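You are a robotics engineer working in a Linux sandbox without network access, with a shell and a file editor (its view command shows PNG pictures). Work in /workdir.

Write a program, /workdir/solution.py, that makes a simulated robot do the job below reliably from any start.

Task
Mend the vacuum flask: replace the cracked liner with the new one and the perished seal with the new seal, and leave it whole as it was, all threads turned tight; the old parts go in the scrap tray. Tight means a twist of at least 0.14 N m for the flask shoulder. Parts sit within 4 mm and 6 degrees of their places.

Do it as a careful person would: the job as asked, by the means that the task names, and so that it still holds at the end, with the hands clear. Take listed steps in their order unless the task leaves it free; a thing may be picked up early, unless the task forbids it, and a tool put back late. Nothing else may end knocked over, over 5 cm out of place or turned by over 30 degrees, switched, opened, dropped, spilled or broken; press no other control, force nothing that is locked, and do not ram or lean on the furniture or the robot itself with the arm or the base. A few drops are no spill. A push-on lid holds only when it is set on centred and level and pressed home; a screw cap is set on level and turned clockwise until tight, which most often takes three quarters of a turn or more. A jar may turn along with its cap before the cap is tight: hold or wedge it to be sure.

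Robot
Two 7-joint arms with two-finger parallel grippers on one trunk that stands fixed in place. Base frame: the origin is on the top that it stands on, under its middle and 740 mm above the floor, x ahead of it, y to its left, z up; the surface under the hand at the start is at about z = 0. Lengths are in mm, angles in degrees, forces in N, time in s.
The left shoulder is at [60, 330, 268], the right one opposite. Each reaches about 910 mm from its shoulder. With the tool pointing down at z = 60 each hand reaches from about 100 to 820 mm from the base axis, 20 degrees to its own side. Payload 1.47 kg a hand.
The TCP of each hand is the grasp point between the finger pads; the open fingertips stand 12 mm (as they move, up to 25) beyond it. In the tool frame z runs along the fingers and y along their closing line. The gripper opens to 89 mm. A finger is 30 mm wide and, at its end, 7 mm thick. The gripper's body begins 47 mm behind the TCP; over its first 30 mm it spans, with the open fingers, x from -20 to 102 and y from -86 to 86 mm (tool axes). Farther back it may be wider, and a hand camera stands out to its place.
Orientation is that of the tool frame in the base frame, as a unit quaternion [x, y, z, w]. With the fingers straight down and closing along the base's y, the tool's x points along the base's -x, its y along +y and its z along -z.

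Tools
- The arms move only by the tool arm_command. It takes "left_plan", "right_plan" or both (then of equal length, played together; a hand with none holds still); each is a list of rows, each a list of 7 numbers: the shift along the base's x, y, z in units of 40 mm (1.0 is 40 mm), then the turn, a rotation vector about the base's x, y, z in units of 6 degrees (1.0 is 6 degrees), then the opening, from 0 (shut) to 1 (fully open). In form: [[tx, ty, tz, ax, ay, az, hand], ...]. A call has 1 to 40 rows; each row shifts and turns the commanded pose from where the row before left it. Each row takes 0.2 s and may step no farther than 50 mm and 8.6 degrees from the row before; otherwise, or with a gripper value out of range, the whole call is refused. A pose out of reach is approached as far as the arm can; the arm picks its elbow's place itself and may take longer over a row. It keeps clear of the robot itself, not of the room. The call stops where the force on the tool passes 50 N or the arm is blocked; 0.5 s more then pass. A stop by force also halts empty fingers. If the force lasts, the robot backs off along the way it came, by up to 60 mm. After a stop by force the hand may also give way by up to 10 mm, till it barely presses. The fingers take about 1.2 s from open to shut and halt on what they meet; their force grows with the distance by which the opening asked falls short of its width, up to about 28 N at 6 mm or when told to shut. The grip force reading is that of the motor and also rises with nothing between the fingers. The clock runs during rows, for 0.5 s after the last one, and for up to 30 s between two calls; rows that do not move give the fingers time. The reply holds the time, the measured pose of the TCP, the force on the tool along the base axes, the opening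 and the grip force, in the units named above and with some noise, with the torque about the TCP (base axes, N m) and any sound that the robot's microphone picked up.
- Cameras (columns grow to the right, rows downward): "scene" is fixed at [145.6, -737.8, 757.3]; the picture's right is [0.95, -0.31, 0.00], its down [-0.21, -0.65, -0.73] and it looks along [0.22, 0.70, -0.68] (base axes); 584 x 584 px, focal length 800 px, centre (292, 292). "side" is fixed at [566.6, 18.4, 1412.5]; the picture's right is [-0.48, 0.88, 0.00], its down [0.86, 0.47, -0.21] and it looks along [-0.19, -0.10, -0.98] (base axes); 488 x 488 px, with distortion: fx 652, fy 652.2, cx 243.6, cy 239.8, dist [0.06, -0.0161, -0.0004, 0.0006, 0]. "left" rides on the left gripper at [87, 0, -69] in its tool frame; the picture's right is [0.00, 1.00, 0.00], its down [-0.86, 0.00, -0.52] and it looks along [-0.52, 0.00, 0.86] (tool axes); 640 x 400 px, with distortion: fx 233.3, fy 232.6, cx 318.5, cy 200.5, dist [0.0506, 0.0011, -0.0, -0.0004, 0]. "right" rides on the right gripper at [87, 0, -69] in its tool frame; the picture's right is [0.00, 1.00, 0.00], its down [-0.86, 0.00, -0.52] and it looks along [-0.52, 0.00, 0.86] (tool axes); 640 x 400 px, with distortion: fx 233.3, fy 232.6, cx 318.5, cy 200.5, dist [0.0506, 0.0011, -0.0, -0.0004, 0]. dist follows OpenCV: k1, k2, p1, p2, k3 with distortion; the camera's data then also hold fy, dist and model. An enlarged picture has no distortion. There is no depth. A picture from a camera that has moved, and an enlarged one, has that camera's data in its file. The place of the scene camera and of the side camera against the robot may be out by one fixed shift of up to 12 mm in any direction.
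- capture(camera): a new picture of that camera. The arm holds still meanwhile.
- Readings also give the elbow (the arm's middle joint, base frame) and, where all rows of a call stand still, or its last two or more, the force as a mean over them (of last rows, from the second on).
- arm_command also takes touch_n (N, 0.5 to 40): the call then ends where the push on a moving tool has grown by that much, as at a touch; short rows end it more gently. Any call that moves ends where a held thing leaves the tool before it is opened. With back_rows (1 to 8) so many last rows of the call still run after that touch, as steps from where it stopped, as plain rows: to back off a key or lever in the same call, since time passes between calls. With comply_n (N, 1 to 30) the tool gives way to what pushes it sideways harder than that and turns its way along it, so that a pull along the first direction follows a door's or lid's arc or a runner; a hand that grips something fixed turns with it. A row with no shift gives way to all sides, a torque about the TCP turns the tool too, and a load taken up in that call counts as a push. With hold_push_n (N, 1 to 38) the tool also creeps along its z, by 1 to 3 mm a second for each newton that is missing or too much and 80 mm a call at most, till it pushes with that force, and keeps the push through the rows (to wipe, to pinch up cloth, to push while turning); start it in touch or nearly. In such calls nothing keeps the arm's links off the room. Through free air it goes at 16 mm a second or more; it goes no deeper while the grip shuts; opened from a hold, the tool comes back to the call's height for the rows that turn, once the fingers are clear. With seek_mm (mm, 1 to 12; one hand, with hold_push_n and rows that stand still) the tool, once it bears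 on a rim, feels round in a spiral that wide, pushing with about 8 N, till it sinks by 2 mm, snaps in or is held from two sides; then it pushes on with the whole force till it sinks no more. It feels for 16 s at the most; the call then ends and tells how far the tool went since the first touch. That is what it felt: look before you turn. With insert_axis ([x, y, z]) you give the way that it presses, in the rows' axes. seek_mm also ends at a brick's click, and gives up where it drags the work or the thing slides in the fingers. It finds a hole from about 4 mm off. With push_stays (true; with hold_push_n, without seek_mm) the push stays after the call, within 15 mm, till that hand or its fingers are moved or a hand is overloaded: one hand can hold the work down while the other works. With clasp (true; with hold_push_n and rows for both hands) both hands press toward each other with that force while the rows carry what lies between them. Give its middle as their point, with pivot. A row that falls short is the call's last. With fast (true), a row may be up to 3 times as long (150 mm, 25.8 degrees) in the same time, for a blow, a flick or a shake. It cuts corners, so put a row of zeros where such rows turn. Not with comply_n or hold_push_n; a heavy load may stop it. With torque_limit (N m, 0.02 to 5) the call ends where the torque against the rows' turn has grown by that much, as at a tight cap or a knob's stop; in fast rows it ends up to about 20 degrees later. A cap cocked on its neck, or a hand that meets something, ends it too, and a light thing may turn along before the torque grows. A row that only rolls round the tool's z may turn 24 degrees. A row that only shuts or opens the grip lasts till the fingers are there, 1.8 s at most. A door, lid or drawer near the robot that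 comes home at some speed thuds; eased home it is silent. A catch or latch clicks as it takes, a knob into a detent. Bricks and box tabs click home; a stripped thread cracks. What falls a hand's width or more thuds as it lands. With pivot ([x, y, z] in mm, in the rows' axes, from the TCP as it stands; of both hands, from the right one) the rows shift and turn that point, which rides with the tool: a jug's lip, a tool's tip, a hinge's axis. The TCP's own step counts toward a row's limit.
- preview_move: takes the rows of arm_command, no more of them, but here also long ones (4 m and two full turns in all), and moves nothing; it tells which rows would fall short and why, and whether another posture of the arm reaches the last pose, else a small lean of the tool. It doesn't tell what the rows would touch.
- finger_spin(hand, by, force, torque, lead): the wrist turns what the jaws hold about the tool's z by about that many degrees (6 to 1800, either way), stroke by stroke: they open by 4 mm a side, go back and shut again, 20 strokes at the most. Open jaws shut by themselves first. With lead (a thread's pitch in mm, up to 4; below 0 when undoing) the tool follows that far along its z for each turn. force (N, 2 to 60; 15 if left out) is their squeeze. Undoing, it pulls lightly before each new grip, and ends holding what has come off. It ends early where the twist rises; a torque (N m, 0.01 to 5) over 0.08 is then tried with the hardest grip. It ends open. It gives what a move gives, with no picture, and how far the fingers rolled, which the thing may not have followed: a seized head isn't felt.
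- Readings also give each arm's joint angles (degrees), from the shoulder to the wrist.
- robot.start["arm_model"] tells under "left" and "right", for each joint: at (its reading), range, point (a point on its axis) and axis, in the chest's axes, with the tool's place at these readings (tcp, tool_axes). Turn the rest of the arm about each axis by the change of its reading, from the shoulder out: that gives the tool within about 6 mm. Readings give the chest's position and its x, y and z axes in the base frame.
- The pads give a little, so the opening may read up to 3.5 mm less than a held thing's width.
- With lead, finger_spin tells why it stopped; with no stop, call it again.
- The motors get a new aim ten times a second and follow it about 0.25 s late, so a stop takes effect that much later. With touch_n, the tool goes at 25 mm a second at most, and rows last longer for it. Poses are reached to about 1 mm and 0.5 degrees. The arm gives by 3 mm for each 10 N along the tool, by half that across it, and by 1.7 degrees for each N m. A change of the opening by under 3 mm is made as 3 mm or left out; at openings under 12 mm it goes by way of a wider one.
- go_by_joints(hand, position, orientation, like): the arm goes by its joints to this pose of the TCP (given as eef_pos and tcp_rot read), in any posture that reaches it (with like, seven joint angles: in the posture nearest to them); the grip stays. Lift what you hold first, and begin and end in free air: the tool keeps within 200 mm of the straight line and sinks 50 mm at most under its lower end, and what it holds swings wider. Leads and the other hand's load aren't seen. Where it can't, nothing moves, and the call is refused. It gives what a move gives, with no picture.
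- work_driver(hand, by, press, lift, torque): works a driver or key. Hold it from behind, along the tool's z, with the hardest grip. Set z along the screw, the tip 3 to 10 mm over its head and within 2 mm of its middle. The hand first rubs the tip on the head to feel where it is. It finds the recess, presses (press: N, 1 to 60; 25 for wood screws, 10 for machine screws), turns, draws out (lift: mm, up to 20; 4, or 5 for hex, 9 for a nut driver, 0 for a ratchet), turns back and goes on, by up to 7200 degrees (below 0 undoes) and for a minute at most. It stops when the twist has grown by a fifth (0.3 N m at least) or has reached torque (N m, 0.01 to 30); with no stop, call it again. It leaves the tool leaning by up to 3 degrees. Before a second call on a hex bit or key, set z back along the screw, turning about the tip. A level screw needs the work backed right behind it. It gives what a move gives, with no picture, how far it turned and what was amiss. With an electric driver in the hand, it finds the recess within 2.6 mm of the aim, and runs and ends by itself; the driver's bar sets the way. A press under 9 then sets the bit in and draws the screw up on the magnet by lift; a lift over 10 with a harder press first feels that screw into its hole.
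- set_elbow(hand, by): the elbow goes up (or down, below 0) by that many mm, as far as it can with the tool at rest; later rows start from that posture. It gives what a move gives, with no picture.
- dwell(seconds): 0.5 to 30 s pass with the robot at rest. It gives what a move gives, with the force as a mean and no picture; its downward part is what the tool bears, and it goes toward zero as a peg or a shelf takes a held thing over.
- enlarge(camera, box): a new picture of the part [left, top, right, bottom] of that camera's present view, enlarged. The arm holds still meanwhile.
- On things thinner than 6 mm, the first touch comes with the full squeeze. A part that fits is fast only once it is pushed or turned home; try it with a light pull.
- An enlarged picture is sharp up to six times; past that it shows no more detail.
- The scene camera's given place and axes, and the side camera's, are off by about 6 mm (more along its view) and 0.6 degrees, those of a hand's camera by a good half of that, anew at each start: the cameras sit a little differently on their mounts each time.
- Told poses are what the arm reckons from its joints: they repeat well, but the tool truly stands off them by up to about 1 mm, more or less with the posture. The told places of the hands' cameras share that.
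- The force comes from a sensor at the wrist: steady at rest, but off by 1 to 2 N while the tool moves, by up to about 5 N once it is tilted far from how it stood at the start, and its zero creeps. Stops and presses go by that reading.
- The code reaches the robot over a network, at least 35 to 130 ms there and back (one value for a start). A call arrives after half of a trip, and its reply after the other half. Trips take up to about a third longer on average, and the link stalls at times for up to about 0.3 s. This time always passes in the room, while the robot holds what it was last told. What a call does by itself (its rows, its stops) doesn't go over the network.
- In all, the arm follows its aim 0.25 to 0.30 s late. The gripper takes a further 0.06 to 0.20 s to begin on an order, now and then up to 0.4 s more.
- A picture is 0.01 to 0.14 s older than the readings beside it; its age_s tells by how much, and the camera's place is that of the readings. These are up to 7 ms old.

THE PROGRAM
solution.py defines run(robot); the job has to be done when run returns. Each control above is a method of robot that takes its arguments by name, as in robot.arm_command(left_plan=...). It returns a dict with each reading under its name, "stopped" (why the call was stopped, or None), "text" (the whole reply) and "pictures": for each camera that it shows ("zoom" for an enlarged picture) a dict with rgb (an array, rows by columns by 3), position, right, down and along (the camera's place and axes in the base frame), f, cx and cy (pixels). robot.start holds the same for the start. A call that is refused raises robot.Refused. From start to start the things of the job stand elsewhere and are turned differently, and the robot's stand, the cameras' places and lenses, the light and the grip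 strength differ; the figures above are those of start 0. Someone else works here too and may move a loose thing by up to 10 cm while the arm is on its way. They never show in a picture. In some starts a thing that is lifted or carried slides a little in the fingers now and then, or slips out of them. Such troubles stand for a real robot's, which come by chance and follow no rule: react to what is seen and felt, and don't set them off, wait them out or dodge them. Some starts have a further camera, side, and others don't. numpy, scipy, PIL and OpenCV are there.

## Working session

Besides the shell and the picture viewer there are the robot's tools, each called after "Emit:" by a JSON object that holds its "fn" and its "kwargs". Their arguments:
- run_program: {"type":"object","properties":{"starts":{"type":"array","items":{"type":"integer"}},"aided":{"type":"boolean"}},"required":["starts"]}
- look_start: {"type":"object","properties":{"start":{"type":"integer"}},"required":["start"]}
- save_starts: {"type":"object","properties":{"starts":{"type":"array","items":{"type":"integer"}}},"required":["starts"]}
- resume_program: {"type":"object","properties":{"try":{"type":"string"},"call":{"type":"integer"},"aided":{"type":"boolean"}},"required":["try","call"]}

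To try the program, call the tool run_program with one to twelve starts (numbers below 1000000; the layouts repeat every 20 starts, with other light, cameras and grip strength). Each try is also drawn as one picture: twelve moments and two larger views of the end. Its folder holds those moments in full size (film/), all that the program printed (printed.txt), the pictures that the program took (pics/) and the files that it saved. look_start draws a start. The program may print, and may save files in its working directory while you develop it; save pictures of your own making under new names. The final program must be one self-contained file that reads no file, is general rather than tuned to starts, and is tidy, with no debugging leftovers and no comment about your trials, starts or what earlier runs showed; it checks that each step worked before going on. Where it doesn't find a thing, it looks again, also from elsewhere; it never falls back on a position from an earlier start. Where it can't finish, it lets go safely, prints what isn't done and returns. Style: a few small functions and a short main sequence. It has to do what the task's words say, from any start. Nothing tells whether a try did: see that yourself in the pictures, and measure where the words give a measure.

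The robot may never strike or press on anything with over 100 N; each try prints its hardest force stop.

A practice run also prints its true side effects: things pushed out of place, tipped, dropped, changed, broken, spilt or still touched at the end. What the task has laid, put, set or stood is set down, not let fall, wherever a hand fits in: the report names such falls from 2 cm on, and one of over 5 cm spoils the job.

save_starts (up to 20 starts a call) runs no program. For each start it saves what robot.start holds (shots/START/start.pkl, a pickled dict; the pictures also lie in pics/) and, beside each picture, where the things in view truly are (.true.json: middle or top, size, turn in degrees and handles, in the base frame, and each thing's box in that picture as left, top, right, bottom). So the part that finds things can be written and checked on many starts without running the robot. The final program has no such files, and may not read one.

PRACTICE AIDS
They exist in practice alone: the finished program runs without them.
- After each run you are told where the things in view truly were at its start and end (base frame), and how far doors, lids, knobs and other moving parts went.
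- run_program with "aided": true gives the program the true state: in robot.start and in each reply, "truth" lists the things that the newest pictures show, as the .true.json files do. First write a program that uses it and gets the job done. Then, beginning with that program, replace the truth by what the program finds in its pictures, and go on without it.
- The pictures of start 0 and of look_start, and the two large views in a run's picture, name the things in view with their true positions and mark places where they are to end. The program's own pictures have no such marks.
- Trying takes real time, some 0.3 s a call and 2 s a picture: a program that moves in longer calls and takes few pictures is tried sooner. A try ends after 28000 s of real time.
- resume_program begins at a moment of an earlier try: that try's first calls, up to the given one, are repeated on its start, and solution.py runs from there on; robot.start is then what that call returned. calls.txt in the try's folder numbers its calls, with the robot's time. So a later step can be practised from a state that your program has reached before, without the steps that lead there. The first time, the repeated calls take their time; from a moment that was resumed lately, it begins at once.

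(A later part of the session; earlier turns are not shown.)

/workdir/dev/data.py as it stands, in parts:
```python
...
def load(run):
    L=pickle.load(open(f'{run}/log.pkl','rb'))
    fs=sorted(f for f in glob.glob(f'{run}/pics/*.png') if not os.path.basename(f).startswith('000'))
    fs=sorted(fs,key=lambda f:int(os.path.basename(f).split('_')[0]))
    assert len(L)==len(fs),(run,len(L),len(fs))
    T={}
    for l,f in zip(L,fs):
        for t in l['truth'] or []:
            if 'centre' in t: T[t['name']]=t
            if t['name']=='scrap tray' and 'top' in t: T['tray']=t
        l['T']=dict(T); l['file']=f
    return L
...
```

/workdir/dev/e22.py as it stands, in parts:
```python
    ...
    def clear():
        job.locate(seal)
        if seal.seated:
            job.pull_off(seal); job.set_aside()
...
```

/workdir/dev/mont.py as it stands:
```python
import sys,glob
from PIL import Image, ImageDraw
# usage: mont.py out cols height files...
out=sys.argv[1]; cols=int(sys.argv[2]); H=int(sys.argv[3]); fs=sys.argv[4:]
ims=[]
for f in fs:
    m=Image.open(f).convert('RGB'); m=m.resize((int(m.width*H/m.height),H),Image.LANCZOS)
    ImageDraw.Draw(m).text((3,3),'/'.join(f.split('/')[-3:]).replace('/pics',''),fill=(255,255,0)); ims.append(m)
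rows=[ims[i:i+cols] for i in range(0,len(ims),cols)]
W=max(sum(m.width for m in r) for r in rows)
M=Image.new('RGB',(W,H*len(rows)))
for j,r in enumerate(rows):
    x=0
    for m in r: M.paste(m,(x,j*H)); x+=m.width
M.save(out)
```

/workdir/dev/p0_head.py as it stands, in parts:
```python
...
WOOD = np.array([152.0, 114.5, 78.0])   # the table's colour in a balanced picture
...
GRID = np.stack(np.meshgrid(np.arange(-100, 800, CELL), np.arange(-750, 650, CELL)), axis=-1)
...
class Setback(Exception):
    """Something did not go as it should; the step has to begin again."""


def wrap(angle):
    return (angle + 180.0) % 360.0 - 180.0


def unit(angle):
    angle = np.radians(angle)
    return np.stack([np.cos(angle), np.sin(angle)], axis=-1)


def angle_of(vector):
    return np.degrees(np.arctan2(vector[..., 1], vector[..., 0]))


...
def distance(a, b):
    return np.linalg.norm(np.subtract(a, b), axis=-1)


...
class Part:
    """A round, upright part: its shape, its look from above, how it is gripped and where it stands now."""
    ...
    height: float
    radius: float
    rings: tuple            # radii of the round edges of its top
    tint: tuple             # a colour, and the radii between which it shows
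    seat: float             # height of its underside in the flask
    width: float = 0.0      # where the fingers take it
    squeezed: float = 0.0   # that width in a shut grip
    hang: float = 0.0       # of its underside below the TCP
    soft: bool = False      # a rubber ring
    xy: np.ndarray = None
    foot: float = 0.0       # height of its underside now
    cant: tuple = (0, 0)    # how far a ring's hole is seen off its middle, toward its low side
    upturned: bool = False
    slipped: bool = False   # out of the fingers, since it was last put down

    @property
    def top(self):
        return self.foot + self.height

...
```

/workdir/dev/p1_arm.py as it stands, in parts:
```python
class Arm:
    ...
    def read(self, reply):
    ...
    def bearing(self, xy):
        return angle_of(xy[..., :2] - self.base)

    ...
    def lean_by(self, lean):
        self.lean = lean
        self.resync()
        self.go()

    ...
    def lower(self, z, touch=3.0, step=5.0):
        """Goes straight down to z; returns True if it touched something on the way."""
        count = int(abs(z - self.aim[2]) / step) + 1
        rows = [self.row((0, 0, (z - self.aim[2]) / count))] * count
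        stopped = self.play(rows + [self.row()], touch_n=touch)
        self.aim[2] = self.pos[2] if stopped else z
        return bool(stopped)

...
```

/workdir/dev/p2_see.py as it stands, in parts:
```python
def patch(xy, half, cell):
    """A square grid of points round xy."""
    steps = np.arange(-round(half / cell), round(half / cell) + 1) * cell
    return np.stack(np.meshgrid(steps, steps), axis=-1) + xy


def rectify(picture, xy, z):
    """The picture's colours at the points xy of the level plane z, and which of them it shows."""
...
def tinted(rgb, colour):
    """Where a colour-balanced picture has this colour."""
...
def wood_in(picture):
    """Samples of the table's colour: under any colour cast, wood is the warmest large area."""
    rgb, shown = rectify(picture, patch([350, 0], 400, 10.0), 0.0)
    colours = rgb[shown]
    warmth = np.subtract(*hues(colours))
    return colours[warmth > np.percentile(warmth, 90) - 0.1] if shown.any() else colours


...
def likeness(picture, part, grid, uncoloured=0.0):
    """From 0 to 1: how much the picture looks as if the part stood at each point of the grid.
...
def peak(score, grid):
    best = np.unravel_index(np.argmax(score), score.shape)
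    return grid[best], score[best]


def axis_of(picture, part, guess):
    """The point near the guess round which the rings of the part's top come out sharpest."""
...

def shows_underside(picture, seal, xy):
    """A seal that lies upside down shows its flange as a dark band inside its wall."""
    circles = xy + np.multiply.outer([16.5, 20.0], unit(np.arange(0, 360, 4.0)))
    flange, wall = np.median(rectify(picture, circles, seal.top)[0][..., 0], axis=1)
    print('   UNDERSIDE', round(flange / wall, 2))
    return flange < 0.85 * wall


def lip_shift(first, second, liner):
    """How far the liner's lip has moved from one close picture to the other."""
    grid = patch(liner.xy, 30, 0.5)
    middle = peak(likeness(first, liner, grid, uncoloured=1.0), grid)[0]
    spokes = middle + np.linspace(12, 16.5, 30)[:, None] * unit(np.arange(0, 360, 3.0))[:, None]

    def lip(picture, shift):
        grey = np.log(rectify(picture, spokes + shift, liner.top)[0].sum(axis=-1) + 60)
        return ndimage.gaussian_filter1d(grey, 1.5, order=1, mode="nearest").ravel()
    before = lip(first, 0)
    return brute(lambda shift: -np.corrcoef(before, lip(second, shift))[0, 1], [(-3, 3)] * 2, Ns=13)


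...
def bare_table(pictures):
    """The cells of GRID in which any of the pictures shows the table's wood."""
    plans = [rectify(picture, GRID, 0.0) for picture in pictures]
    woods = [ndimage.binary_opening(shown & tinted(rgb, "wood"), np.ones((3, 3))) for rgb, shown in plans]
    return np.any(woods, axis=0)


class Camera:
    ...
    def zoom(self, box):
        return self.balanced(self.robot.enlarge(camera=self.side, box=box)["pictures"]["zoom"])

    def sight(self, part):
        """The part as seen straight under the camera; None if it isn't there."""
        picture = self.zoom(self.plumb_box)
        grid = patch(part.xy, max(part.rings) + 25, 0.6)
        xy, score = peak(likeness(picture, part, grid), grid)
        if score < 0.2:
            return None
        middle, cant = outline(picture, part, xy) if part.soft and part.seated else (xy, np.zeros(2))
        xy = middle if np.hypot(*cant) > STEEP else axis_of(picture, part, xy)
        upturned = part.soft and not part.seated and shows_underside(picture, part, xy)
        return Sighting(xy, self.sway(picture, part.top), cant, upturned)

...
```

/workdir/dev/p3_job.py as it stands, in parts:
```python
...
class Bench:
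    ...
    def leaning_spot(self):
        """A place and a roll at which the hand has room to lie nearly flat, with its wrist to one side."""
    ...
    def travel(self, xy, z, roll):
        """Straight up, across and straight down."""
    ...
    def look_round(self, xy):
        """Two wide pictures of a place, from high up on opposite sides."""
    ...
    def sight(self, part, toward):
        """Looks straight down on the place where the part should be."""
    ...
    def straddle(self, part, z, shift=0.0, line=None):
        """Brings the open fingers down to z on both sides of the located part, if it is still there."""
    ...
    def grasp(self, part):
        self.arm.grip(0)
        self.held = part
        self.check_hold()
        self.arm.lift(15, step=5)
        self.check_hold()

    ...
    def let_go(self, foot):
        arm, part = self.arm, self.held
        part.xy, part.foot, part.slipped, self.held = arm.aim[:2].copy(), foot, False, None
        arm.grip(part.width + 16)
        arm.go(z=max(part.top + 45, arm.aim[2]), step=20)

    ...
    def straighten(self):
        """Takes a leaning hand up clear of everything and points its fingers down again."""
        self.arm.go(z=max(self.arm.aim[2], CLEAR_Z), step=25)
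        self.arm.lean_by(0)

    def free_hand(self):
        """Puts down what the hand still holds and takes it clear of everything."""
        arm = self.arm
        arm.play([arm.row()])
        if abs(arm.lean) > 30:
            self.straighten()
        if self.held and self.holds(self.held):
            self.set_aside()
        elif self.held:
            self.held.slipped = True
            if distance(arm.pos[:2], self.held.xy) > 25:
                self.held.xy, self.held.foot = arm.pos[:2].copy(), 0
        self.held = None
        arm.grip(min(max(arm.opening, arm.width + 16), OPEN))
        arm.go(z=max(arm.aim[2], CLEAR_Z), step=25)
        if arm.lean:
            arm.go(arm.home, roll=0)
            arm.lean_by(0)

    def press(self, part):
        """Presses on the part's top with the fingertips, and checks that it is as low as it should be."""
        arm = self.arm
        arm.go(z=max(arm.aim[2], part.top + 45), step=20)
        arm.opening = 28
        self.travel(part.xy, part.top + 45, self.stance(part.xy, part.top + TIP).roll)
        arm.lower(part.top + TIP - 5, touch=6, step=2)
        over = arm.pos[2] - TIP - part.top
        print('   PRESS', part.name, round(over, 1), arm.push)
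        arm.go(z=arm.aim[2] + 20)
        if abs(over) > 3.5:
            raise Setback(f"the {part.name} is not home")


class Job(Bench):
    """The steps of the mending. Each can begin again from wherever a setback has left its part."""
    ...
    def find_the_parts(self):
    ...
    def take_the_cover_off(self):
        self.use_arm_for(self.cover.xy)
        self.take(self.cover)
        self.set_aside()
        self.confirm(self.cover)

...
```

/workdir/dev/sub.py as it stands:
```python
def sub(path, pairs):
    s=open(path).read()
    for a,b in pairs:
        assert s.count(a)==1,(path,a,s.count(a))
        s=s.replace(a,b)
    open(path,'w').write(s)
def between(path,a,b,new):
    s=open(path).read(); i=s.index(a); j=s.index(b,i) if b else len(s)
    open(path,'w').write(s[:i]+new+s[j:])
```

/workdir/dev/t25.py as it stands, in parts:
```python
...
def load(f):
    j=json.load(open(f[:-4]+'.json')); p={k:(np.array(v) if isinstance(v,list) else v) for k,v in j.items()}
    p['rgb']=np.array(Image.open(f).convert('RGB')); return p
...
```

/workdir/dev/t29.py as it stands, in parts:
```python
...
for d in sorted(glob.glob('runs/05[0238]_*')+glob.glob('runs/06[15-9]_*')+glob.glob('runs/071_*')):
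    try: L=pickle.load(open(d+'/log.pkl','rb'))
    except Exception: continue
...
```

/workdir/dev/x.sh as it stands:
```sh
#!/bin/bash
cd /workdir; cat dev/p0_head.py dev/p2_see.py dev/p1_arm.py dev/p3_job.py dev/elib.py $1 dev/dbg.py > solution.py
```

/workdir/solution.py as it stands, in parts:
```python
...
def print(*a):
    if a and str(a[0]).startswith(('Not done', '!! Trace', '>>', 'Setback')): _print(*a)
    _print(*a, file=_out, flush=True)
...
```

```bash
cd /workdir && cp dev/p3_job.py dev/p3_v5.py && cp dev/p0_head.py dev/p0_v5.py && cp dev/p2_see.py dev/p2_v5.py && cp dev/p1_arm.py dev/p1_v5.py && python - <<'EOF'
import sys; sys.path.insert(0,'dev')
from sub import sub
sub('dev/p3_job.py',[
('''        self.straighten()
        xy, roll = self.leaning_spot()
        self.travel(xy, 150, roll)
        arm.lean_by(-68)
        arm.lower(15, 1.5, step=3)
        self.let_go(0)
        self.free_hand()
''','''        self.straighten()
        self.tip(-68)
'''),
('''    def press(self, part):
''','''    def tip(self, lean):
        """Puts the held part down with the hand lying nearly flat; returns the heading, whose side of it has come up."""
        xy, roll = self.leaning_spot()
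        self.travel(xy, 150, roll)
        self.arm.lean_by(lean)
        self.arm.lower(15, 1.5, step=3)
        self.let_go(0)
        self.free_hand()
        return self.arm.bearing(xy) + roll

    def press(self, part):
'''),
])
EOF
cat > dev/e31.py <<'EOF'


def run(robot):
    job = Job(robot); job.find_the_parts(); job.take_the_cover_off()
    arm, cover, heading = job.arm, job.cover, None
    for k in range(4):
        try:
            lying = k % 2
            job.straddle(cover, 36 if lying else 47, line=heading if lying else None)
            if lying and abs(wrap(arm.heading - heading)) > 60: print('>> wrong way')
            job.grasp(cover)
            heading = job.tip(-75)
            put = cover.xy
            job.look_round(cover.xy)
            t = robot.T['flask cover']; cover.xy = np.array(t['centre'][:2])
            print('>>', k, round(heading), np.round(cover.xy - put), t['centre'][2], t['tilt'], t['yaw'])
            job.sight(cover, heading)
        except (Setback, robot.Refused) as e:
            print('>>', k, e); break
    job.free_hand()
EOF
dev/x.sh dev/e31.py
```

```text
(no output)
```

Emit:
{"fn": "run_program", "kwargs": {"starts": [0,1,2,3,6,13,14,19], "aided": true}}

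```text
start 0: the program ran to its end; ended at 314 s after 132 calls; force stops 0; side effects: none; picture: runs/097_start0/film.png
truly, at the start (base frame, mm): flask body middle [357.0, -154.0, 68.0], turned -68.0 degrees; new liner middle [419.0, -347.0, 96.0], turned -122.0 degrees; new seal middle [169.0, -246.0, 6.0], turned 30.0 degrees; flask cover middle [348.0, -131.0, 207.0], turned -68.0 degrees; flask shoulder middle [348.0, -131.0, 166.0], turned -68.0 degrees; scrap tray top [383.0, 150.0, 4.0], turned 90.0 degrees; scrap tray middle [383.0, 150.0, 18.0], turned -90.0 degrees; flask leaflet middle [637.0, 69.0, 133.0], turned -84.0 degrees; liner carton middle [419.0, -347.0, 25.0], turned -122.0 degrees
truly, at the end (base frame, mm): flask body middle [357.0, -154.0, 68.0], turned -68.0 degrees; new liner middle [419.0, -347.0, 96.0], turned -122.0 degrees; new seal middle [169.0, -246.0, 6.0], turned 30.0 degrees; pouring ring middle [348.0, -131.0, 211.0], turned -68.0 degrees; cork stopper middle [348.0, -131.0, 207.0], turned -68.0 degrees; flask cover middle [331.0, -630.0, 36.0], turned -16.0 degrees; flask shoulder middle [348.0, -131.0, 166.0], turned -68.0 degrees; scrap tray top [383.0, 150.0, 4.0], turned 90.0 degrees; liner carton middle [419.0, -347.0, 25.0], turned -122.0 degrees; spares carton middle [683.0, -580.0, 60.0], turned -86.0 degrees
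>> 0 -138 [  0. -18.] 29.0 90 131.0
>> wrong way
>> 1 -138 [ 1. -1.] 36.0 0 -94.0
>> 2 -138 [-4. -5.] 29.0 90 132.0
>> wrong way
>> 3 -138 [1. 0.] 36.0 0 -16.0

start 1: the program ran to its end; ended at 326 s after 141 calls; force stops 0; side effects: none; picture: runs/097_start1/film.png
truly, at the start (base frame, mm): flask body middle [233.0, -90.0, 68.0], turned -86.0 degrees; new liner middle [427.0, -298.0, 96.0], turned -123.0 degrees; new seal middle [451.0, -11.0, 6.0], turned 118.0 degrees; flask cover middle [231.0, -65.0, 207.0], turned -86.0 degrees; flask shoulder middle [231.0, -65.0, 166.0], turned -86.0 degrees; scrap tray top [383.0, 250.0, 4.0], turned 90.0 degrees; liner carton middle [427.0, -298.0, 25.0], turned -123.0 degrees
truly, at the end (base frame, mm): flask body middle [233.0, -90.0, 68.0], turned -86.0 degrees; new liner middle [427.0, -298.0, 96.0], turned -123.0 degrees; new seal middle [451.0, -11.0, 6.0], turned 118.0 degrees; pouring ring middle [231.0, -65.0, 211.0], turned -86.0 degrees; flask cover middle [516.0, -473.0, 36.0], turned 142.0 degrees; flask shoulder middle [231.0, -65.0, 166.0], turned -86.0 degrees; scrap tray top [383.0, 250.0, 4.0], turned 90.0 degrees; spares carton middle [686.0, -479.0, 60.0], turned -87.0 degrees; liner carton middle [427.0, -298.0, 25.0], turned -123.0 degrees
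>> 0 -108 [-2. -8.] 29.0 90 162.0
>> wrong way
>> 1 -108 [3. 7.] 36.0 0 -27.0
>> 2 -108 [ 2. -8.] 29.0 90 -18.0
>> wrong way
>> 3 -108 [6. 7.] 36.0 0 142.0

start 2: the program ran to its end; ended at 315 s after 137 calls; force stops 0; side effects: none; picture: runs/097_start2/film.png
truly, at the start (base frame, mm): flask body middle [181.0, 50.0, 68.0], turned -130.0 degrees; new liner middle [327.0, -299.0, 96.0], turned -99.0 degrees; new seal middle [323.0, 84.0, 6.0], turned 155.0 degrees; flask cover middle [198.0, 70.0, 207.0], turned -130.0 degrees; flask shoulder middle [198.0, 70.0, 166.0], turned -130.0 degrees; scrap tray top [283.0, 250.0, 4.0], turned 90.0 degrees; scrap tray middle [283.0, 250.0, 18.0], turned -90.0 degrees
truly, at the end (base frame, mm): flask body middle [181.0, 50.0, 68.0], turned -130.0 degrees; new liner middle [321.0, -299.0, 96.0], turned -94.0 degrees; new seal middle [323.0, 84.0, 6.0], turned 155.0 degrees; pouring ring middle [197.0, 70.0, 211.0], turned -130.0 degrees; cork stopper middle [197.0, 70.0, 207.0], turned -130.0 degrees; flask cover middle [465.0, -260.0, 36.0], turned 49.0 degrees; flask shoulder middle [197.0, 70.0, 166.0], turned -130.0 degrees; scrap tray top [283.0, 250.0, 4.0], turned 90.0 degrees; liner carton middle [321.0, -299.0, 25.0], turned -94.0 degrees; flask leaflet middle [518.0, 139.0, 133.0], turned -91.0 degrees; spares carton middle [583.0, -480.0, 60.0], turned -86.0 degrees
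>> 0 -57 [ 9. -3.] 29.0 90 33.0
>> wrong way
>> 1 -57 [-0.  3.] 36.0 0 -58.0
>> 2 -57 [ 3. -7.] 29.0 90 -146.0
>> wrong way
>> 3 -57 [-6. 10.] 36.0 0 49.0

start 3: the program ran to its end; ended at 329 s after 148 calls; force stops 0; side effects: none; picture: runs/097_start3/film.png
truly, at the start (base frame, mm): flask body middle [324.0, -156.0, 68.0], turned -90.0 degrees; new liner middle [389.0, -311.0, 96.0], turned -119.0 degrees; new seal middle [534.0, -229.0, 6.0], turned 177.0 degrees; flask cover middle [324.0, -131.0, 207.0], turned -90.0 degrees; flask shoulder middle [324.0, -131.0, 166.0], turned -90.0 degrees; scrap tray top [383.0, 150.0, 4.0], turned 90.0 degrees; liner carton middle [389.0, -311.0, 25.0], turned -119.0 degrees; flask leaflet middle [630.0, 102.0, 133.0], turned -94.0 degrees; scrap tray middle [383.0, 150.0, 18.0], turned -90.0 degrees
truly, at the end (base frame, mm): flask body middle [324.0, -156.0, 68.0], turned -90.0 degrees; new liner middle [389.0, -311.0, 96.0], turned -119.0 degrees; new seal middle [534.0, -229.0, 6.0], turned 177.0 degrees; pouring ring middle [324.0, -131.0, 211.0], turned -90.0 degrees; cork stopper middle [324.0, -131.0, 207.0], turned -90.0 degrees; flask cover middle [324.0, -607.0, 36.0], turned -115.0 degrees; flask shoulder middle [324.0, -131.0, 166.0], turned -90.0 degrees; scrap tray top [383.0, 150.0, 4.0], turned 90.0 degrees; liner carton middle [389.0, -311.0, 25.0], turned -119.0 degrees; spares carton middle [683.0, -580.0, 60.0], turned -86.0 degrees
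>> 0 -137 [-15.  -8.] 29.0 90 -48.0
>> wrong way
>> 1 -137 [2. 1.] 36.0 0 166.0
>> 2 -137 [-8. -8.] 29.0 90 132.0
>> wrong way
>> 3 -137 [4. 3.] 36.0 0 -115.0

start 6: the program ran to its end; ended at 310 s after 132 calls; force stops 0; side effects: none; picture: runs/097_start6/film.png
truly, at the start (base frame, mm): flask body middle [232.0, 93.0, 68.0], turned -106.0 degrees; new liner middle [332.0, -186.0, 96.0], turned -92.0 degrees; new seal middle [325.0, -58.0, 6.0], turned 18.0 degrees; flask cover middle [239.0, 117.0, 207.0], turned -106.0 degrees; flask shoulder middle [239.0, 117.0, 166.0], turned -106.0 degrees; scrap tray top [333.0, 350.0, 4.0], turned 90.0 degrees
truly, at the end (base frame, mm): flask body middle [232.0, 93.0, 68.0], turned -106.0 degrees; new liner middle [332.0, -186.0, 96.0], turned -92.0 degrees; new seal middle [325.0, -58.0, 6.0], turned 18.0 degrees; pouring ring middle [239.0, 117.0, 211.0], turned -106.0 degrees; cork stopper middle [239.0, 117.0, 207.0], turned -106.0 degrees; flask cover middle [457.0, -4.0, 36.0], turned 164.0 degrees; flask shoulder middle [239.0, 117.0, 166.0], turned -106.0 degrees; scrap tray top [333.0, 350.0, 4.0], turned 90.0 degrees; liner carton middle [332.0, -186.0, 25.0], turned -92.0 degrees; spares carton middle [633.0, -380.0, 60.0], turned -86.0 degrees; flask leaflet middle [598.0, 313.0, 133.0], turned -98.0 degrees
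>> 0 131 [-8.  4.] 29.0 90 41.0
>> wrong way
>> 1 131 [ 4. -4.] 36.0 0 -126.0
>> 2 131 [-5.  7.] 29.0 90 40.0
>> wrong way
>> 3 131 [ 7. -9.] 36.0 0 164.0

start 13: the program ran to its end; ended at 263 s after 123 calls; force stops 0; side effects: none; picture: runs/097_start13/film.png
truly, at the start (base frame, mm): flask body middle [260.0, -56.0, 68.0], turned -109.0 degrees; new liner middle [516.0, -141.0, 96.0], turned -79.0 degrees; new seal middle [334.0, 80.0, 6.0], turned -58.0 degrees; flask cover middle [268.0, -32.0, 207.0], turned -109.0 degrees; flask shoulder middle [268.0, -32.0, 166.0], turned -109.0 degrees; scrap tray top [383.0, 300.0, 4.0], turned 90.0 degrees; scrap tray middle [383.0, 300.0, 18.0], turned -90.0 degrees; liner carton middle [516.0, -141.0, 25.0], turned -79.0 degrees
truly, at the end (base frame, mm): flask body middle [260.0, -56.0, 68.0], turned -109.0 degrees; new liner middle [516.0, -141.0, 96.0], turned -79.0 degrees; new seal middle [334.0, 80.0, 6.0], turned -58.0 degrees; pouring ring middle [268.0, -32.0, 211.0], turned -109.0 degrees; cork stopper middle [268.0, -32.0, 207.0], turned -109.0 degrees; flask cover middle [411.0, -467.0, 36.0], turned -9.0 degrees; flask shoulder middle [268.0, -32.0, 166.0], turned -109.0 degrees; scrap tray top [383.0, 300.0, 4.0], turned 90.0 degrees; spares carton middle [683.0, -430.0, 60.0], turned -86.0 degrees; liner carton middle [516.0, -141.0, 25.0], turned -79.0 degrees
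>> 0 -87 [ 52. -43.] 29.0 90 7.0
>> wrong way
>> 1 -87 [0. 5.] 36.0 0 105.0
>> 2 -87 [-7. 23.] 36.0 180 -11.0
>> 3 the right hand was held up on its way (stopped in row 4 (right hand): the held thing left the tool; the commanded pose is now the measured one)

start 14: the program ran to its end; ended at 132 s after 61 calls; force stops 0; side effects: none; picture: runs/097_start14/film.png
truly, at the start (base frame, mm): flask body middle [395.0, -136.0, 68.0], turned -39.0 degrees; new liner middle [391.0, -330.0, 96.0], turned -80.0 degrees; new seal middle [233.0, -150.0, 6.0], turned -101.0 degrees; flask cover middle [375.0, -120.0, 207.0], turned -39.0 degrees; flask shoulder middle [375.0, -120.0, 166.0], turned -39.0 degrees; scrap tray top [333.0, 200.0, 4.0], turned 90.0 degrees; flask leaflet middle [560.0, 206.0, 133.0], turned -90.0 degrees; scrap tray middle [333.0, 200.0, 18.0], turned -90.0 degrees; liner carton middle [391.0, -330.0, 25.0], turned -80.0 degrees
truly, at the end (base frame, mm): flask body middle [395.0, -137.0, 68.0], turned -39.0 degrees; new liner middle [391.0, -330.0, 96.0], turned -80.0 degrees; new seal middle [233.0, -150.0, 6.0], turned -101.0 degrees; pouring ring middle [375.0, -121.0, 211.0], turned -39.0 degrees; cork stopper middle [375.0, -120.0, 207.0], turned -39.0 degrees; flask cover middle [241.0, 25.0, 29.0], turned -115.0 degrees; flask shoulder middle [375.0, -121.0, 166.0], turned -39.0 degrees; scrap tray top [333.0, 200.0, 4.0], turned 90.0 degrees; scrap tray middle [333.0, 200.0, 18.0], turned -90.0 degrees; flask leaflet middle [560.0, 206.0, 133.0], turned -90.0 degrees
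>> 0 -25 [11. -9.] 29.0 90 -115.0
>> 1 the flask cover has been moved

start 19: the program ran to its end; ended at 306 s after 130 calls; force stops 0; side effects: none; picture: runs/097_start19/film.png
truly, at the start (base frame, mm): flask body middle [374.0, -107.0, 68.0], turned -85.0 degrees; new liner middle [275.0, -258.0, 96.0], turned -90.0 degrees; new seal middle [256.0, 4.0, 6.0], turned -4.0 degrees; flask cover middle [372.0, -82.0, 207.0], turned -85.0 degrees; flask shoulder middle [372.0, -82.0, 166.0], turned -85.0 degrees; scrap tray top [283.0, 250.0, 4.0], turned 90.0 degrees; flask leaflet middle [530.0, 234.0, 133.0], turned -92.0 degrees; liner carton middle [275.0, -258.0, 25.0], turned -90.0 degrees
truly, at the end (base frame, mm): flask body middle [374.0, -107.0, 68.0], turned -85.0 degrees; new liner middle [275.0, -258.0, 96.0], turned -90.0 degrees; new seal middle [256.0, 4.0, 6.0], turned -4.0 degrees; pouring ring middle [372.0, -82.0, 211.0], turned -85.0 degrees; cork stopper middle [372.0, -82.0, 207.0], turned -85.0 degrees; flask cover middle [439.0, -309.0, 36.0], turned 36.0 degrees; flask shoulder middle [372.0, -82.0, 166.0], turned -85.0 degrees; scrap tray top [283.0, 250.0, 4.0], turned 90.0 degrees; spares carton middle [583.0, -480.0, 60.0], turned -86.0 degrees; liner carton middle [275.0, -258.0, 25.0], turned -90.0 degrees
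>> 0 70 [ 6. 14.] 29.0 90 -21.0
>> wrong way
>> 1 70 [ 1. -0.] 36.0 0 148.0
>> 2 70 [11. 22.] 29.0 90 159.0
>> wrong way
>> 3 70 [-2. -9.] 36.0 0 36.0
```

```bash
cd /workdir && python - <<'EOF'
import pickle,glob,subprocess
fs=[]
for s in (0,1,13,19):
    d=f'runs/097_start{s}'
    z=sorted(glob.glob(d+'/pics/*zoom.png'))
    print(s,[f[-12:-9] for f in z])
    fs+=z[-4:] if s!=13 else z[-3:]+z[:1]
subprocess.run(['python','dev/mont.py','/tmp/m.png','4','230']+fs)
EOF
```

```text
0 ['018', '021', '041', '075', '105', '133', '161']
1 ['018', '024', '048', '085', '115', '142', '170']
13 ['018', '024', '048', '079', '111', '139']
19 ['018', '021', '041', '072', '102', '131', '159']
```

View /tmp/m.png

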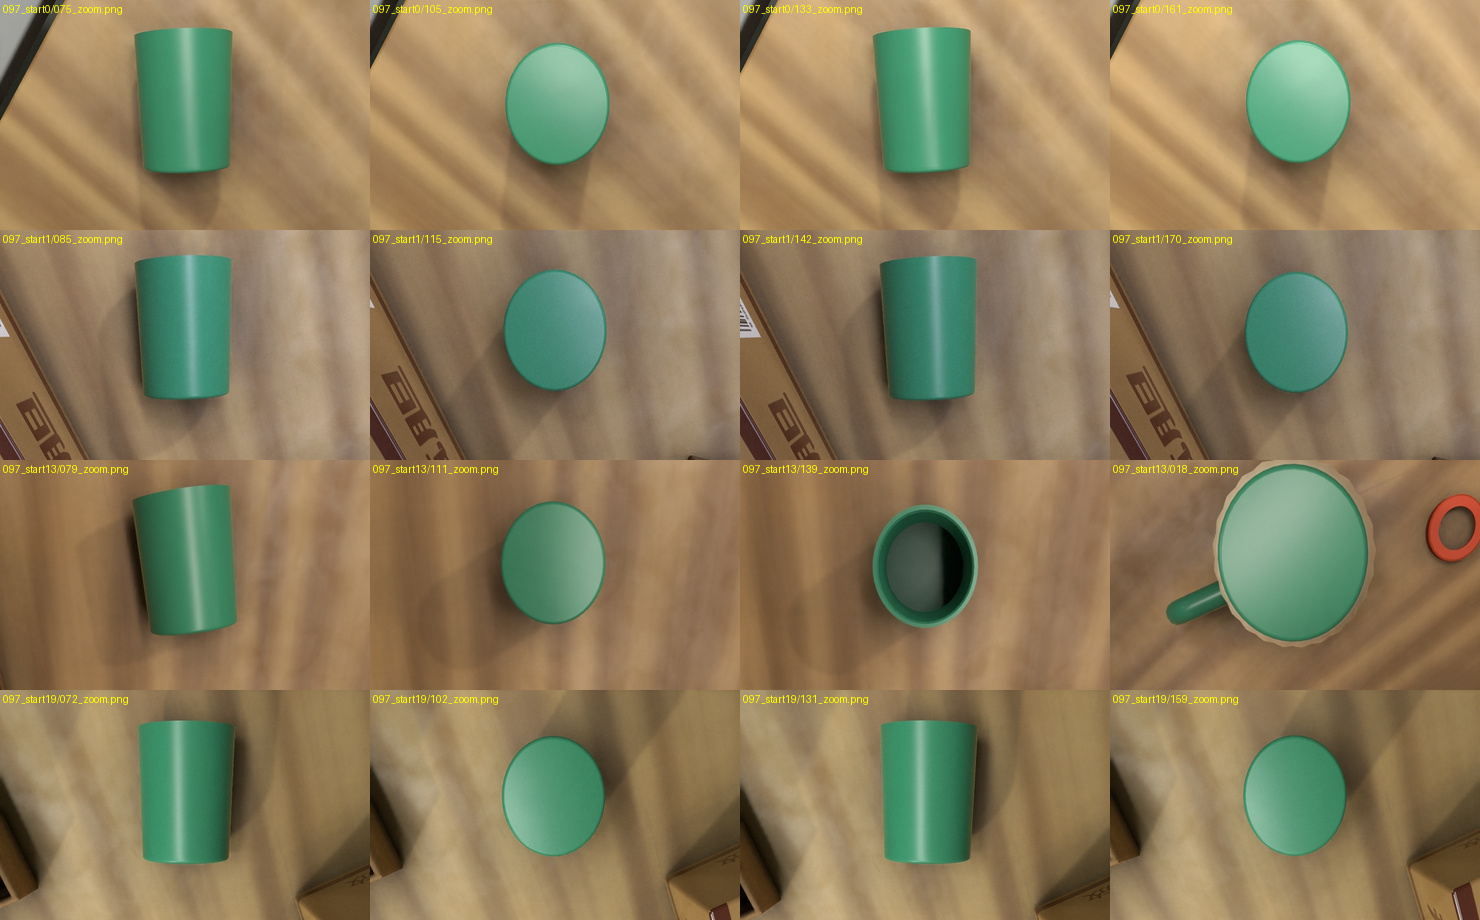

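```bash
cd /workdir && python - <<'EOF'
import sys; sys.path.insert(0,'dev')
from sub import sub
sub('dev/p0_head.py',[
('''    """Something did not go as it should; the step has to begin again."""
''','''    """Something did not go as it should; the step has to begin again."""


class Lost(Setback):
    """A part is not to be seen standing anywhere."""
'''),
('''    soft: bool = False      # a rubber ring
''','''    soft: bool = False      # a rubber ring
    clings: bool = False    # so light that it may stay on a pad as the fingers open
'''),
])
sub('dev/p2_see.py',[
('''def shows_underside(picture, seal, xy):
    """A seal that lies upside down shows its flange as a dark band inside its wall."""
    circles = xy + np.multiply.outer([16.5, 20.0], unit(np.arange(0, 360, 4.0)))
    flange, wall = np.median(rectify(picture, circles, seal.top)[0][..., 0], axis=1)
    print('   UNDERSIDE', round(flange / wall, 2))
    return flange < 0.85 * wall
''','''def shows_underside(picture, part, xy):
    """A seal or a cover that lies upside down shows a dark band inside its wall."""
    circles = xy + np.multiply.outer([part.radius - 5.5, part.radius - 2], unit(np.arange(0, 360, 4.0)))
    inside, wall = np.median(rectify(picture, circles, part.top)[0][..., 0], axis=1)
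    print('   UNDERSIDE', part.name, round(inside / wall, 2))
    return inside < 0.85 * wall


def lying(pictures, part, grid, possible):
    """Middle and direction of a part on its side: the largest patch of its colour on which the pictures agree."""
    plans = [rectify(picture, grid, part.radius) for picture in pictures]
    votes = sum(shown * (2 * tinted(rgb, part.tint[0]) - 1) for rgb, shown in plans)
    size = round(25 / (grid[0, 1, 0] - grid[0, 0, 0]))
    patches, count = ndimage.label(ndimage.binary_opening((votes > 0) & possible, np.ones((size, size))))
    if not count:
        raise Setback(f"the {part.name} was not found")
    points = grid[patches == np.argmax(np.bincount(patches.ravel())[1:]) + 1]
    print('   LYING', points.mean(axis=0), np.sqrt(12 * np.linalg.eigh(np.cov(points.T))[0]))
    return points.mean(axis=0), angle_of(np.linalg.eigh(np.cov(points.T))[1][:, 1])
'''),
('''        upturned = part.soft and not part.seated and shows_underside(picture, part, xy)
''','''        upturned = part.height < 80 and not part.seated and shows_underside(picture, part, xy)
'''),
])
EOF
cat > dev/t32.py <<'EOF'
import glob,pickle,json,numpy as np
from PIL import Image
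exec(open('dev/p0_head.py').read()+open('dev/p2_see.py').read())
np.set_printoptions(precision=0,suppress=True)
_p=print; out=[]
def print(*a): out.append(' '.join(map(str,a[1:])))
cover=Part("cover", 72, 30, (30,), ("green", 0, 26), seat=171, width=59, squeezed=58, hang=47)
for d in sorted(glob.glob('runs/097_*')):
    log=pickle.load(open(d+'/log.pkl','rb')); files=sorted(f for f in glob.glob(d+'/pics/*.png') if '000_' not in f)
    assert len(files)==len(log),(len(files),len(log))
    pics=[{**e['pic'],'rgb':np.array(Image.open(f).convert('RGB'))} for e,f in zip(log,files)]
    wood=np.vstack([wood_in(p) for p in pics[:4]]); pics=[{**p,'rgb':p['rgb']*WOOD/np.median(wood,axis=0)} for p in pics]
    body=[t for e in log for t in e['truth'] if t['name']=='flask shoulder'][0]['centre'][:2]
    for i,(e,p) in enumerate(zip(log,pics)):
        t=[t for t in e['truth'] if t['name']=='flask cover']
        if e['kind']!='enlarge' or not t or t[0]['centre'][2]>100: continue
        t=t[0]; xy=np.array(t['centre'][:2]); out.clear()
        g=patch(xy,55,.6); at,s=peak(likeness(p,cover,g),g)
        if t['tilt']!=90: shows_underside(p,cover,axis_of(p,cover,at)); _p(d[5:],t['tilt'],round(s,2),out); continue
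        g=patch(xy,200,2.); sw=np.sum(np.square(ndimage.maximum_filter([likeness(q,cover,g) for q in pics[i-2:i]],(1,5,5))),axis=0)
        a,_=lying(pics[i-2:i],cover,GRID,distance(GRID,body)>60); g=patch(a,80,1.); b,ang=lying([p],cover,g,distance(g,body)>60)
        _p(d[5:],t['tilt'],round(s,2),'wide',round(ndimage.uniform_filter(sw,3).max(),2),a-xy,b-xy,round(wrap(2*(ang-t['yaw']-90))/2),out[1][-9:])
EOF
python dev/t32.py
```

```text
097_start0 0 0.58 ['cover 1.7']Traceback (most recent call last):
  File "/workdir/dev/t32.py", line 21, in <module>
    a,_=lying(pics[i-2:i],cover,GRID,distance(GRID,body)>60); g=patch(a,80,1.); b,ang=lying([p],cover,g,distance(g,body)>60)
                                                                                      ~~~~~^^^^^^^^^^^^^^^^^^^^^^^^^^^^^^^^^
  File "<string>", line 225, in lying
Setback: the cover was not found
```

```bash
cd /workdir && sed -i 's/^        a,_=lying(pics\[i-2:i\],cover,GRID,distance(GRID,body)>60); /        a,_=lying(pics[i-2:i],cover,GRID,distance(GRID,body)>60); _p("   rough",a,xy,out); /' dev/t32.py && python dev/t32.py 2>&1 | head -5; python dev/mont.py /tmp/m.png 2 400 $(ls runs/097_start0/pics/0[67]*_right.png | tail -2)
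```

```text
097_start0 0 0.58 ['cover 1.7']
   rough [350. 575.] [ 329. -648.] ['[350. 575.] [114. 146.]']
Traceback (most recent call last):
  File "/workdir/dev/t32.py", line 21, in <module>
    a,_=lying(pics[i-2:i],cover,GRID,distance(GRID,body)>60); _p("   rough",a,xy,out); g=patch(a,80,1.); b,ang=lying([p],cover,g,distance(g,body)>60)
```

View /tmp/m.png

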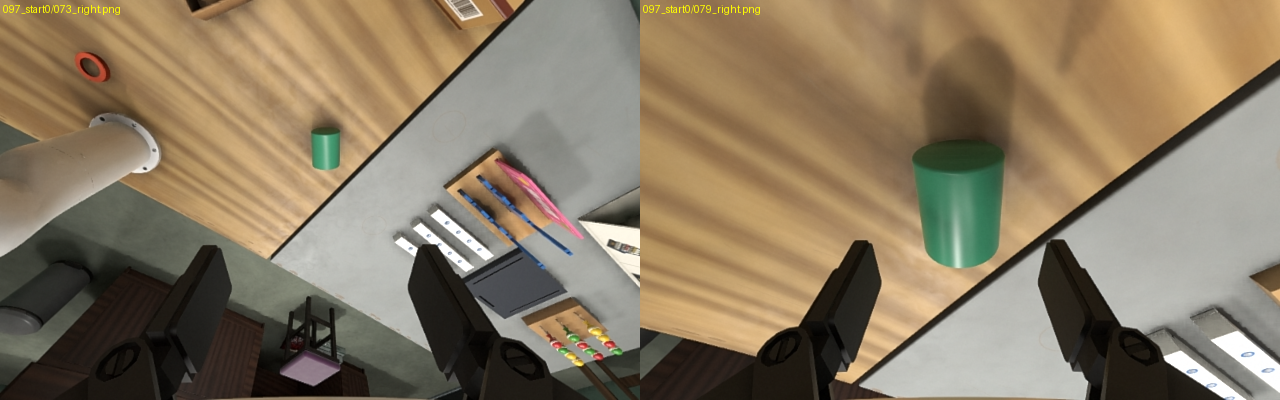

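```bash
cd /workdir && python - <<'EOF'
s=open('dev/t32.py').read()
s=s.replace('''a,_=lying(pics[i-2:i],cover,GRID,distance(GRID,body)>60); _p("   rough",a,xy,out); ''','''clutter=ndimage.binary_opening(~bare_table(pics[:4]) & (distance(GRID,body)>115), np.ones((9, 9)))
        a,_=lying(pics[i-2:i],cover,GRID,(distance(GRID,body)>60)&~clutter); ''')
open('dev/t32.py','w').write(s)
EOF
python dev/t32.py
```

```text
097_start0 0 0.58 ['cover 1.7']Traceback (most recent call last):
  File "/workdir/dev/t32.py", line 22, in <module>
    a,_=lying(pics[i-2:i],cover,GRID,(distance(GRID,body)>60)&~clutter); g=patch(a,80,1.); b,ang=lying([p],cover,g,distance(g,body)>60)
                                                                                                 ~~~~~^^^^^^^^^^^^^^^^^^^^^^^^^^^^^^^^^
  File "<string>", line 225, in lying
Setback: the cover was not found
```

```bash
cd /workdir && cat > dev/t33.py <<'EOF'
import glob,pickle,json,numpy as np
from PIL import Image
exec(open('dev/p0_head.py').read()+open('dev/p2_see.py').read())
rows=[]
for d in sorted(glob.glob('runs/097_*'))[:4]:
    log=pickle.load(open(d+'/log.pkl','rb')); files=sorted(f for f in glob.glob(d+'/pics/*.png') if '000_' not in f)
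    pics=[{**e['pic'],'rgb':np.array(Image.open(f).convert('RGB'))} for e,f in zip(log,files)]
    wood=np.vstack([wood_in(p) for p in pics[:4]]); pics=[{**p,'rgb':p['rgb']*WOOD/np.median(wood,axis=0)} for p in pics]
    i=[i for i,e in enumerate(log) if e['kind']=='enlarge' and any(t['name']=='flask cover' and t['tilt']==90 for t in e['truth'])][0]
    clutter=ndimage.binary_opening(~bare_table(pics[:4]), np.ones((9, 9)))
    plans=[rectify(p,GRID,30.) for p in pics[i-2:i]]
    votes=sum(s*(2*tinted(r,'green')-1) for r,s in plans)
    rows.append(np.vstack([np.hstack([r*s[...,None] for r,s in plans]),np.hstack([np.dstack([clutter*120,(votes>0)*255,0*clutter]),np.dstack([bare_table(pics[:4])*200]*3)])]))
Image.fromarray(np.clip(np.hstack(rows),0,255).astype(np.uint8)).save('/tmp/m.png')
EOF
python dev/t33.py
```

```text
(no output)
```

View /tmp/m.png

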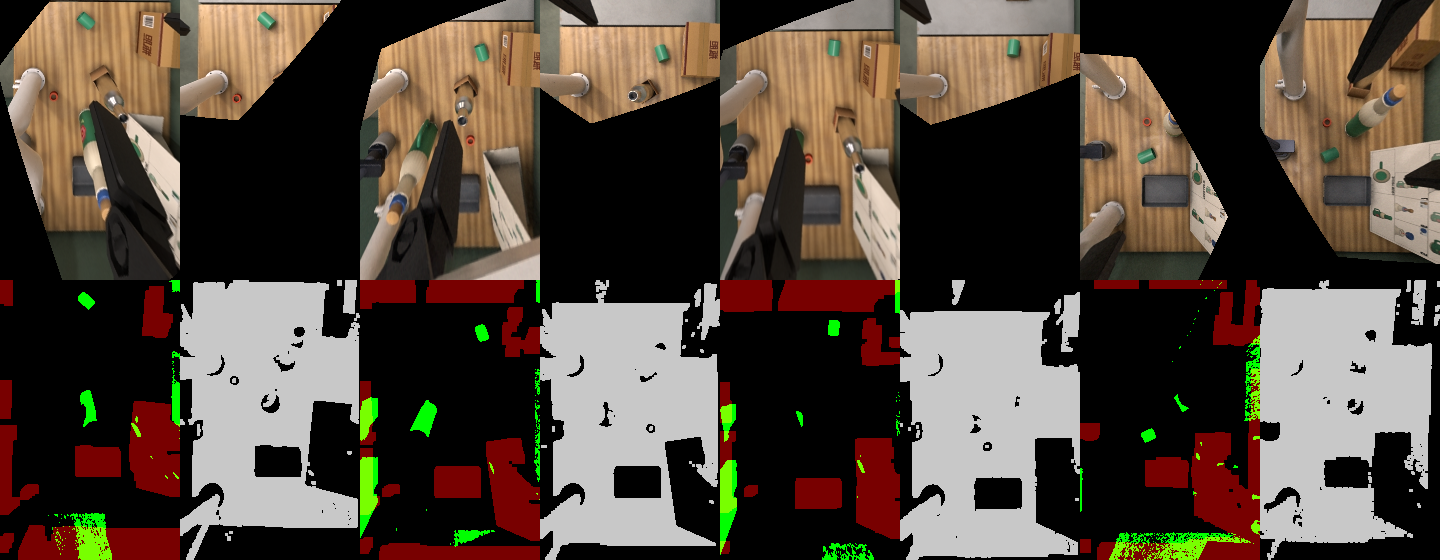

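```bash
cd /workdir && python - <<'EOF'
import sys; sys.path.insert(0,'dev')
from sub import sub, between
s=open('dev/p2_see.py').read()
a=s.index('def lying('); b=s.index('def lip_shift')
s=s[:a]+'''def find_lying(pictures, cover, body, cell):
    """Middle and direction of the cover on its side: the nearest green patch of its size that is not the body."""
    grid, green = patch(cover.xy, 90 * cell, cell), False
    for picture in pictures:
        rgb, shown = rectify(picture, grid, cover.radius)
        rays = np.linspace(grid, grid + 0.3 * (picture["position"][:2] - grid), 4)
        green = green | shown & tinted(rgb, "green") & (distance(rays, body.xy).min(axis=0) > 55)
    labels, count = ndimage.label(ndimage.binary_opening(green, np.ones((25 // cell, 25 // cell))))
    patches = [grid[labels == label] for label in range(1, count + 1)]
    patches = [points for points in patches if 2500 < len(points) * cell**2 < 10000]
    if not patches:
        raise Setback("the flask cover was not found")
    points = min(patches, key=lambda points: distance(points.mean(axis=0), cover.xy))
    print('   LYING', points.mean(axis=0), len(patches), len(points) * cell**2, np.sqrt(12 * np.linalg.eigh(np.cov(points.T))[0]))
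    return points.mean(axis=0), angle_of(np.linalg.eigh(np.cov(points.T))[1][:, 1])


'''+s[b:]
open('dev/p2_see.py','w').write(s)
s=open('dev/t32.py').read()
a=s.index('        clutter=')
s=s[:a]+'''        B=replace(cover,xy=np.array(body)); a,_=find_lying(pics[i-2:i],replace(cover,xy=xy+[100,60]),B,5); b,ang=find_lying([p],replace(cover,xy=a),B,1)
        _p(d[5:],t['tilt'],round(s,2),'wide',round(ndimage.uniform_filter(sw,3).max(),2),a-xy,b-xy,round(wrap(2*(ang-t['yaw']-90))/2),[o[o.index(']')+1:] for o in out])
'''
open('dev/t32.py','w').write(s)
EOF
python dev/t32.py
```

```text
097_start0 0 0.58 ['cover 1.7']
097_start0 90 0.19 wide 0.28 [-0. -1.] [-1. -1.] 0 [' 1 4800 [57. 82.]', ' 1 3898 [53. 70.]']
097_start0 0 0.55 ['cover 1.44']
097_start0 90 0.19 wide 0.25 [-1. -1.] [-1. -1.] 1 [' 1 4675 [56. 80.]', ' 1 3910 [53. 71.]']
097_start0 0 0.53 ['cover 1.46']
097_start1 0 0.44 ['cover 1.39']
097_start1 90 0.23 wide 0.25 [-1. -2.] [-2. -2.] 2 [' 1 4650 [54. 83.]', ' 1 4017 [54. 73.]']
097_start1 0 0.47 ['cover 1.38']
097_start1 90 0.25 wide 0.24 [-2. -1.] [-2. -2.] 3 [' 1 4650 [54. 84.]', ' 1 4006 [54. 73.]']
097_start1 0 0.47 ['cover 1.38']
097_start13 0 0.62 ['cover 1.41']
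097_start13 90 0.26 wide 0.21 [-1.  1.] [ 0. -0.] -1 [' 2 4975 [59. 83.]', ' 1 4370 [56. 76.]']
097_start13 0 0.6 ['cover 1.33']
097_start13 180 0.73 ['cover 0.26']
097_start14 0 0.55 ['cover 1.65']
097_start14 90 0.19 wide 0.23 [-2.  0.] [-6.  1.] 3 [' 1 5675 [57. 97.]', ' 1 4067 [54. 72.]']
097_start19 0 0.46 ['cover 1.16']
097_start19 90 0.23 wide 0.21 [-0.  1.] [-1. -2.] 2 [' 1 5350 [58. 89.]', ' 1 4018 [54. 73.]']
097_start19 0 0.44 ['cover 1.36']
097_start19 90 0.24 wide 0.23 [0. 1.] [-1. -2.] 2 [' 2 5325 [58. 89.]', ' 1 4010 [54. 73.]']
097_start19 0 0.44 ['cover 1.37']
097_start2 0 0.47 ['cover 1.51']
097_start2 90 0.2 wide 0.21 [ 2. -4.] [-0.  2.] -1 [' 1 5500 [60. 89.]', ' 1 3820 [52. 70.]']
097_start2 0 0.42 ['cover 1.36']
097_start2 90 0.2 wide 0.22 [-1. -3.] [-1.  2.] -1 [' 1 5375 [59. 88.]', ' 1 3822 [52. 70.]']
097_start2 0 0.45 ['cover 1.38']
097_start3 0 0.41 ['cover 1.82']
097_start3 90 0.19 wide 0.24 [-0. -0.] [ 3. -3.] 2 [' 1 5300 [63. 81.]', ' 1 3756 [52. 69.]']
097_start3 0 0.47 ['cover 1.49']
097_start3 90 0.19 wide 0.25 [-0. -0.] [ 3. -2.] -1 [' 1 5300 [63. 81.]', ' 1 3751 [52. 69.]']
097_start3 0 0.47 ['cover 1.49']
097_start6 0 0.71 ['cover 1.24']
097_start6 90 0.19 wide 0.24 [-1.  2.] [3. 0.] 0 [' 1 5425 [58. 91.]', ' 1 3976 [54. 71.]']
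097_start6 0 0.74 ['cover 1.29']
097_start6 90 0.2 wide 0.27 [-2.  0.] [ 2. -1.] 0 [' 3 5500 [58. 91.]', ' 1 3976 [54. 71.]']
097_start6 0 0.71 ['cover 1.24']
```

```bash
cd /workdir && python - <<'EOF'
import re,glob,os,collections,numpy as np
S=collections.defaultdict(list)
for d in sorted(glob.glob('runs/0[7-9]*_start*')):
    if not os.path.exists(d+'/log.txt'): continue
    L=open(d+'/log.txt').read().split('\n')
    for a,b in zip(L,L[1:]+['']):
        m=re.match(r'\s+PEAK sight .* ([\d.]+)$',a)
        if m: last=float(m[1])
        m=re.match(r'\s+SIGHT ([a-z ]+) \[',a)
        if m: S[m[1]].append((last,d[5:]))
for k,v in S.items():
    v.sort(); print(k,len(v),np.percentile([a for a,_ in v],[1,5,50]).round(2),v[:9])
EOF
```

```text
flask cover 725 [0.39 0.43 0.68] [(0.21, '087_start4'), (0.22, '097_start19'), (0.23, '097_start1'), (0.24, '097_start1'), (0.24, '097_start19'), (0.26, '097_start13'), (0.38, '093_start178'), (0.39, '083_start143'), (0.41, '073_start3')]
flask shoulder 560 [0.5  0.64 0.88] [(0.31, '087_start9'), (0.34, '087_start14'), (0.37, '087_start14'), (0.38, '087_start9'), (0.49, '087_start1'), (0.5, '087_start9'), (0.5, '087_start9'), (0.51, '087_start0'), (0.53, '083_start143')]
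perished seal 342 [0.44 0.49 0.72] [(0.39, '083_start143'), (0.41, '082_start135'), (0.42, '082_start135'), (0.44, '083_start143'), (0.44, '087_start14'), (0.45, '089_start5'), (0.46, '090_start5'), (0.46, '093_start172'), (0.46, '093_start172')]
cracked liner 291 [0.57 0.62 0.84] [(0.45, '093_start172'), (0.49, '071_start52'), (0.5, '082_start128'), (0.58, '083_start136'), (0.58, '083_start143'), (0.58, '089_start16'), (0.59, '090_start25'), (0.6, '082_start124'), (0.6, '089_start2')]
new liner 628 [0.57 0.66 0.81] [(0.54, '083_start143'), (0.54, '083_start143'), (0.55, '093_start178'), (0.56, '083_start143'), (0.56, '093_start178'), (0.56, '093_start178'), (0.57, '093_start172'), (0.58, '083_start143'), (0.58, '093_start172')]
flask body 152 [0.41 0.51 0.64] [(0.39, '083_start143'), (0.41, '083_start143'), (0.41, '093_start172'), (0.41, '093_start172'), (0.43, '093_start178'), (0.45, '093_start178'), (0.51, '071_start56'), (0.51, '079_start3'), (0.51, '091_start39')]
new seal 1538 [0.58 0.67 0.86] [(0.25, '074_start9'), (0.31, '074_start6'), (0.33, '080_start14'), (0.4, '074_start9'), (0.41, '074_start9'), (0.45, '074_start3'), (0.52, '073_start6'), (0.53, '083_start136'), (0.55, '076_start6')]
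```

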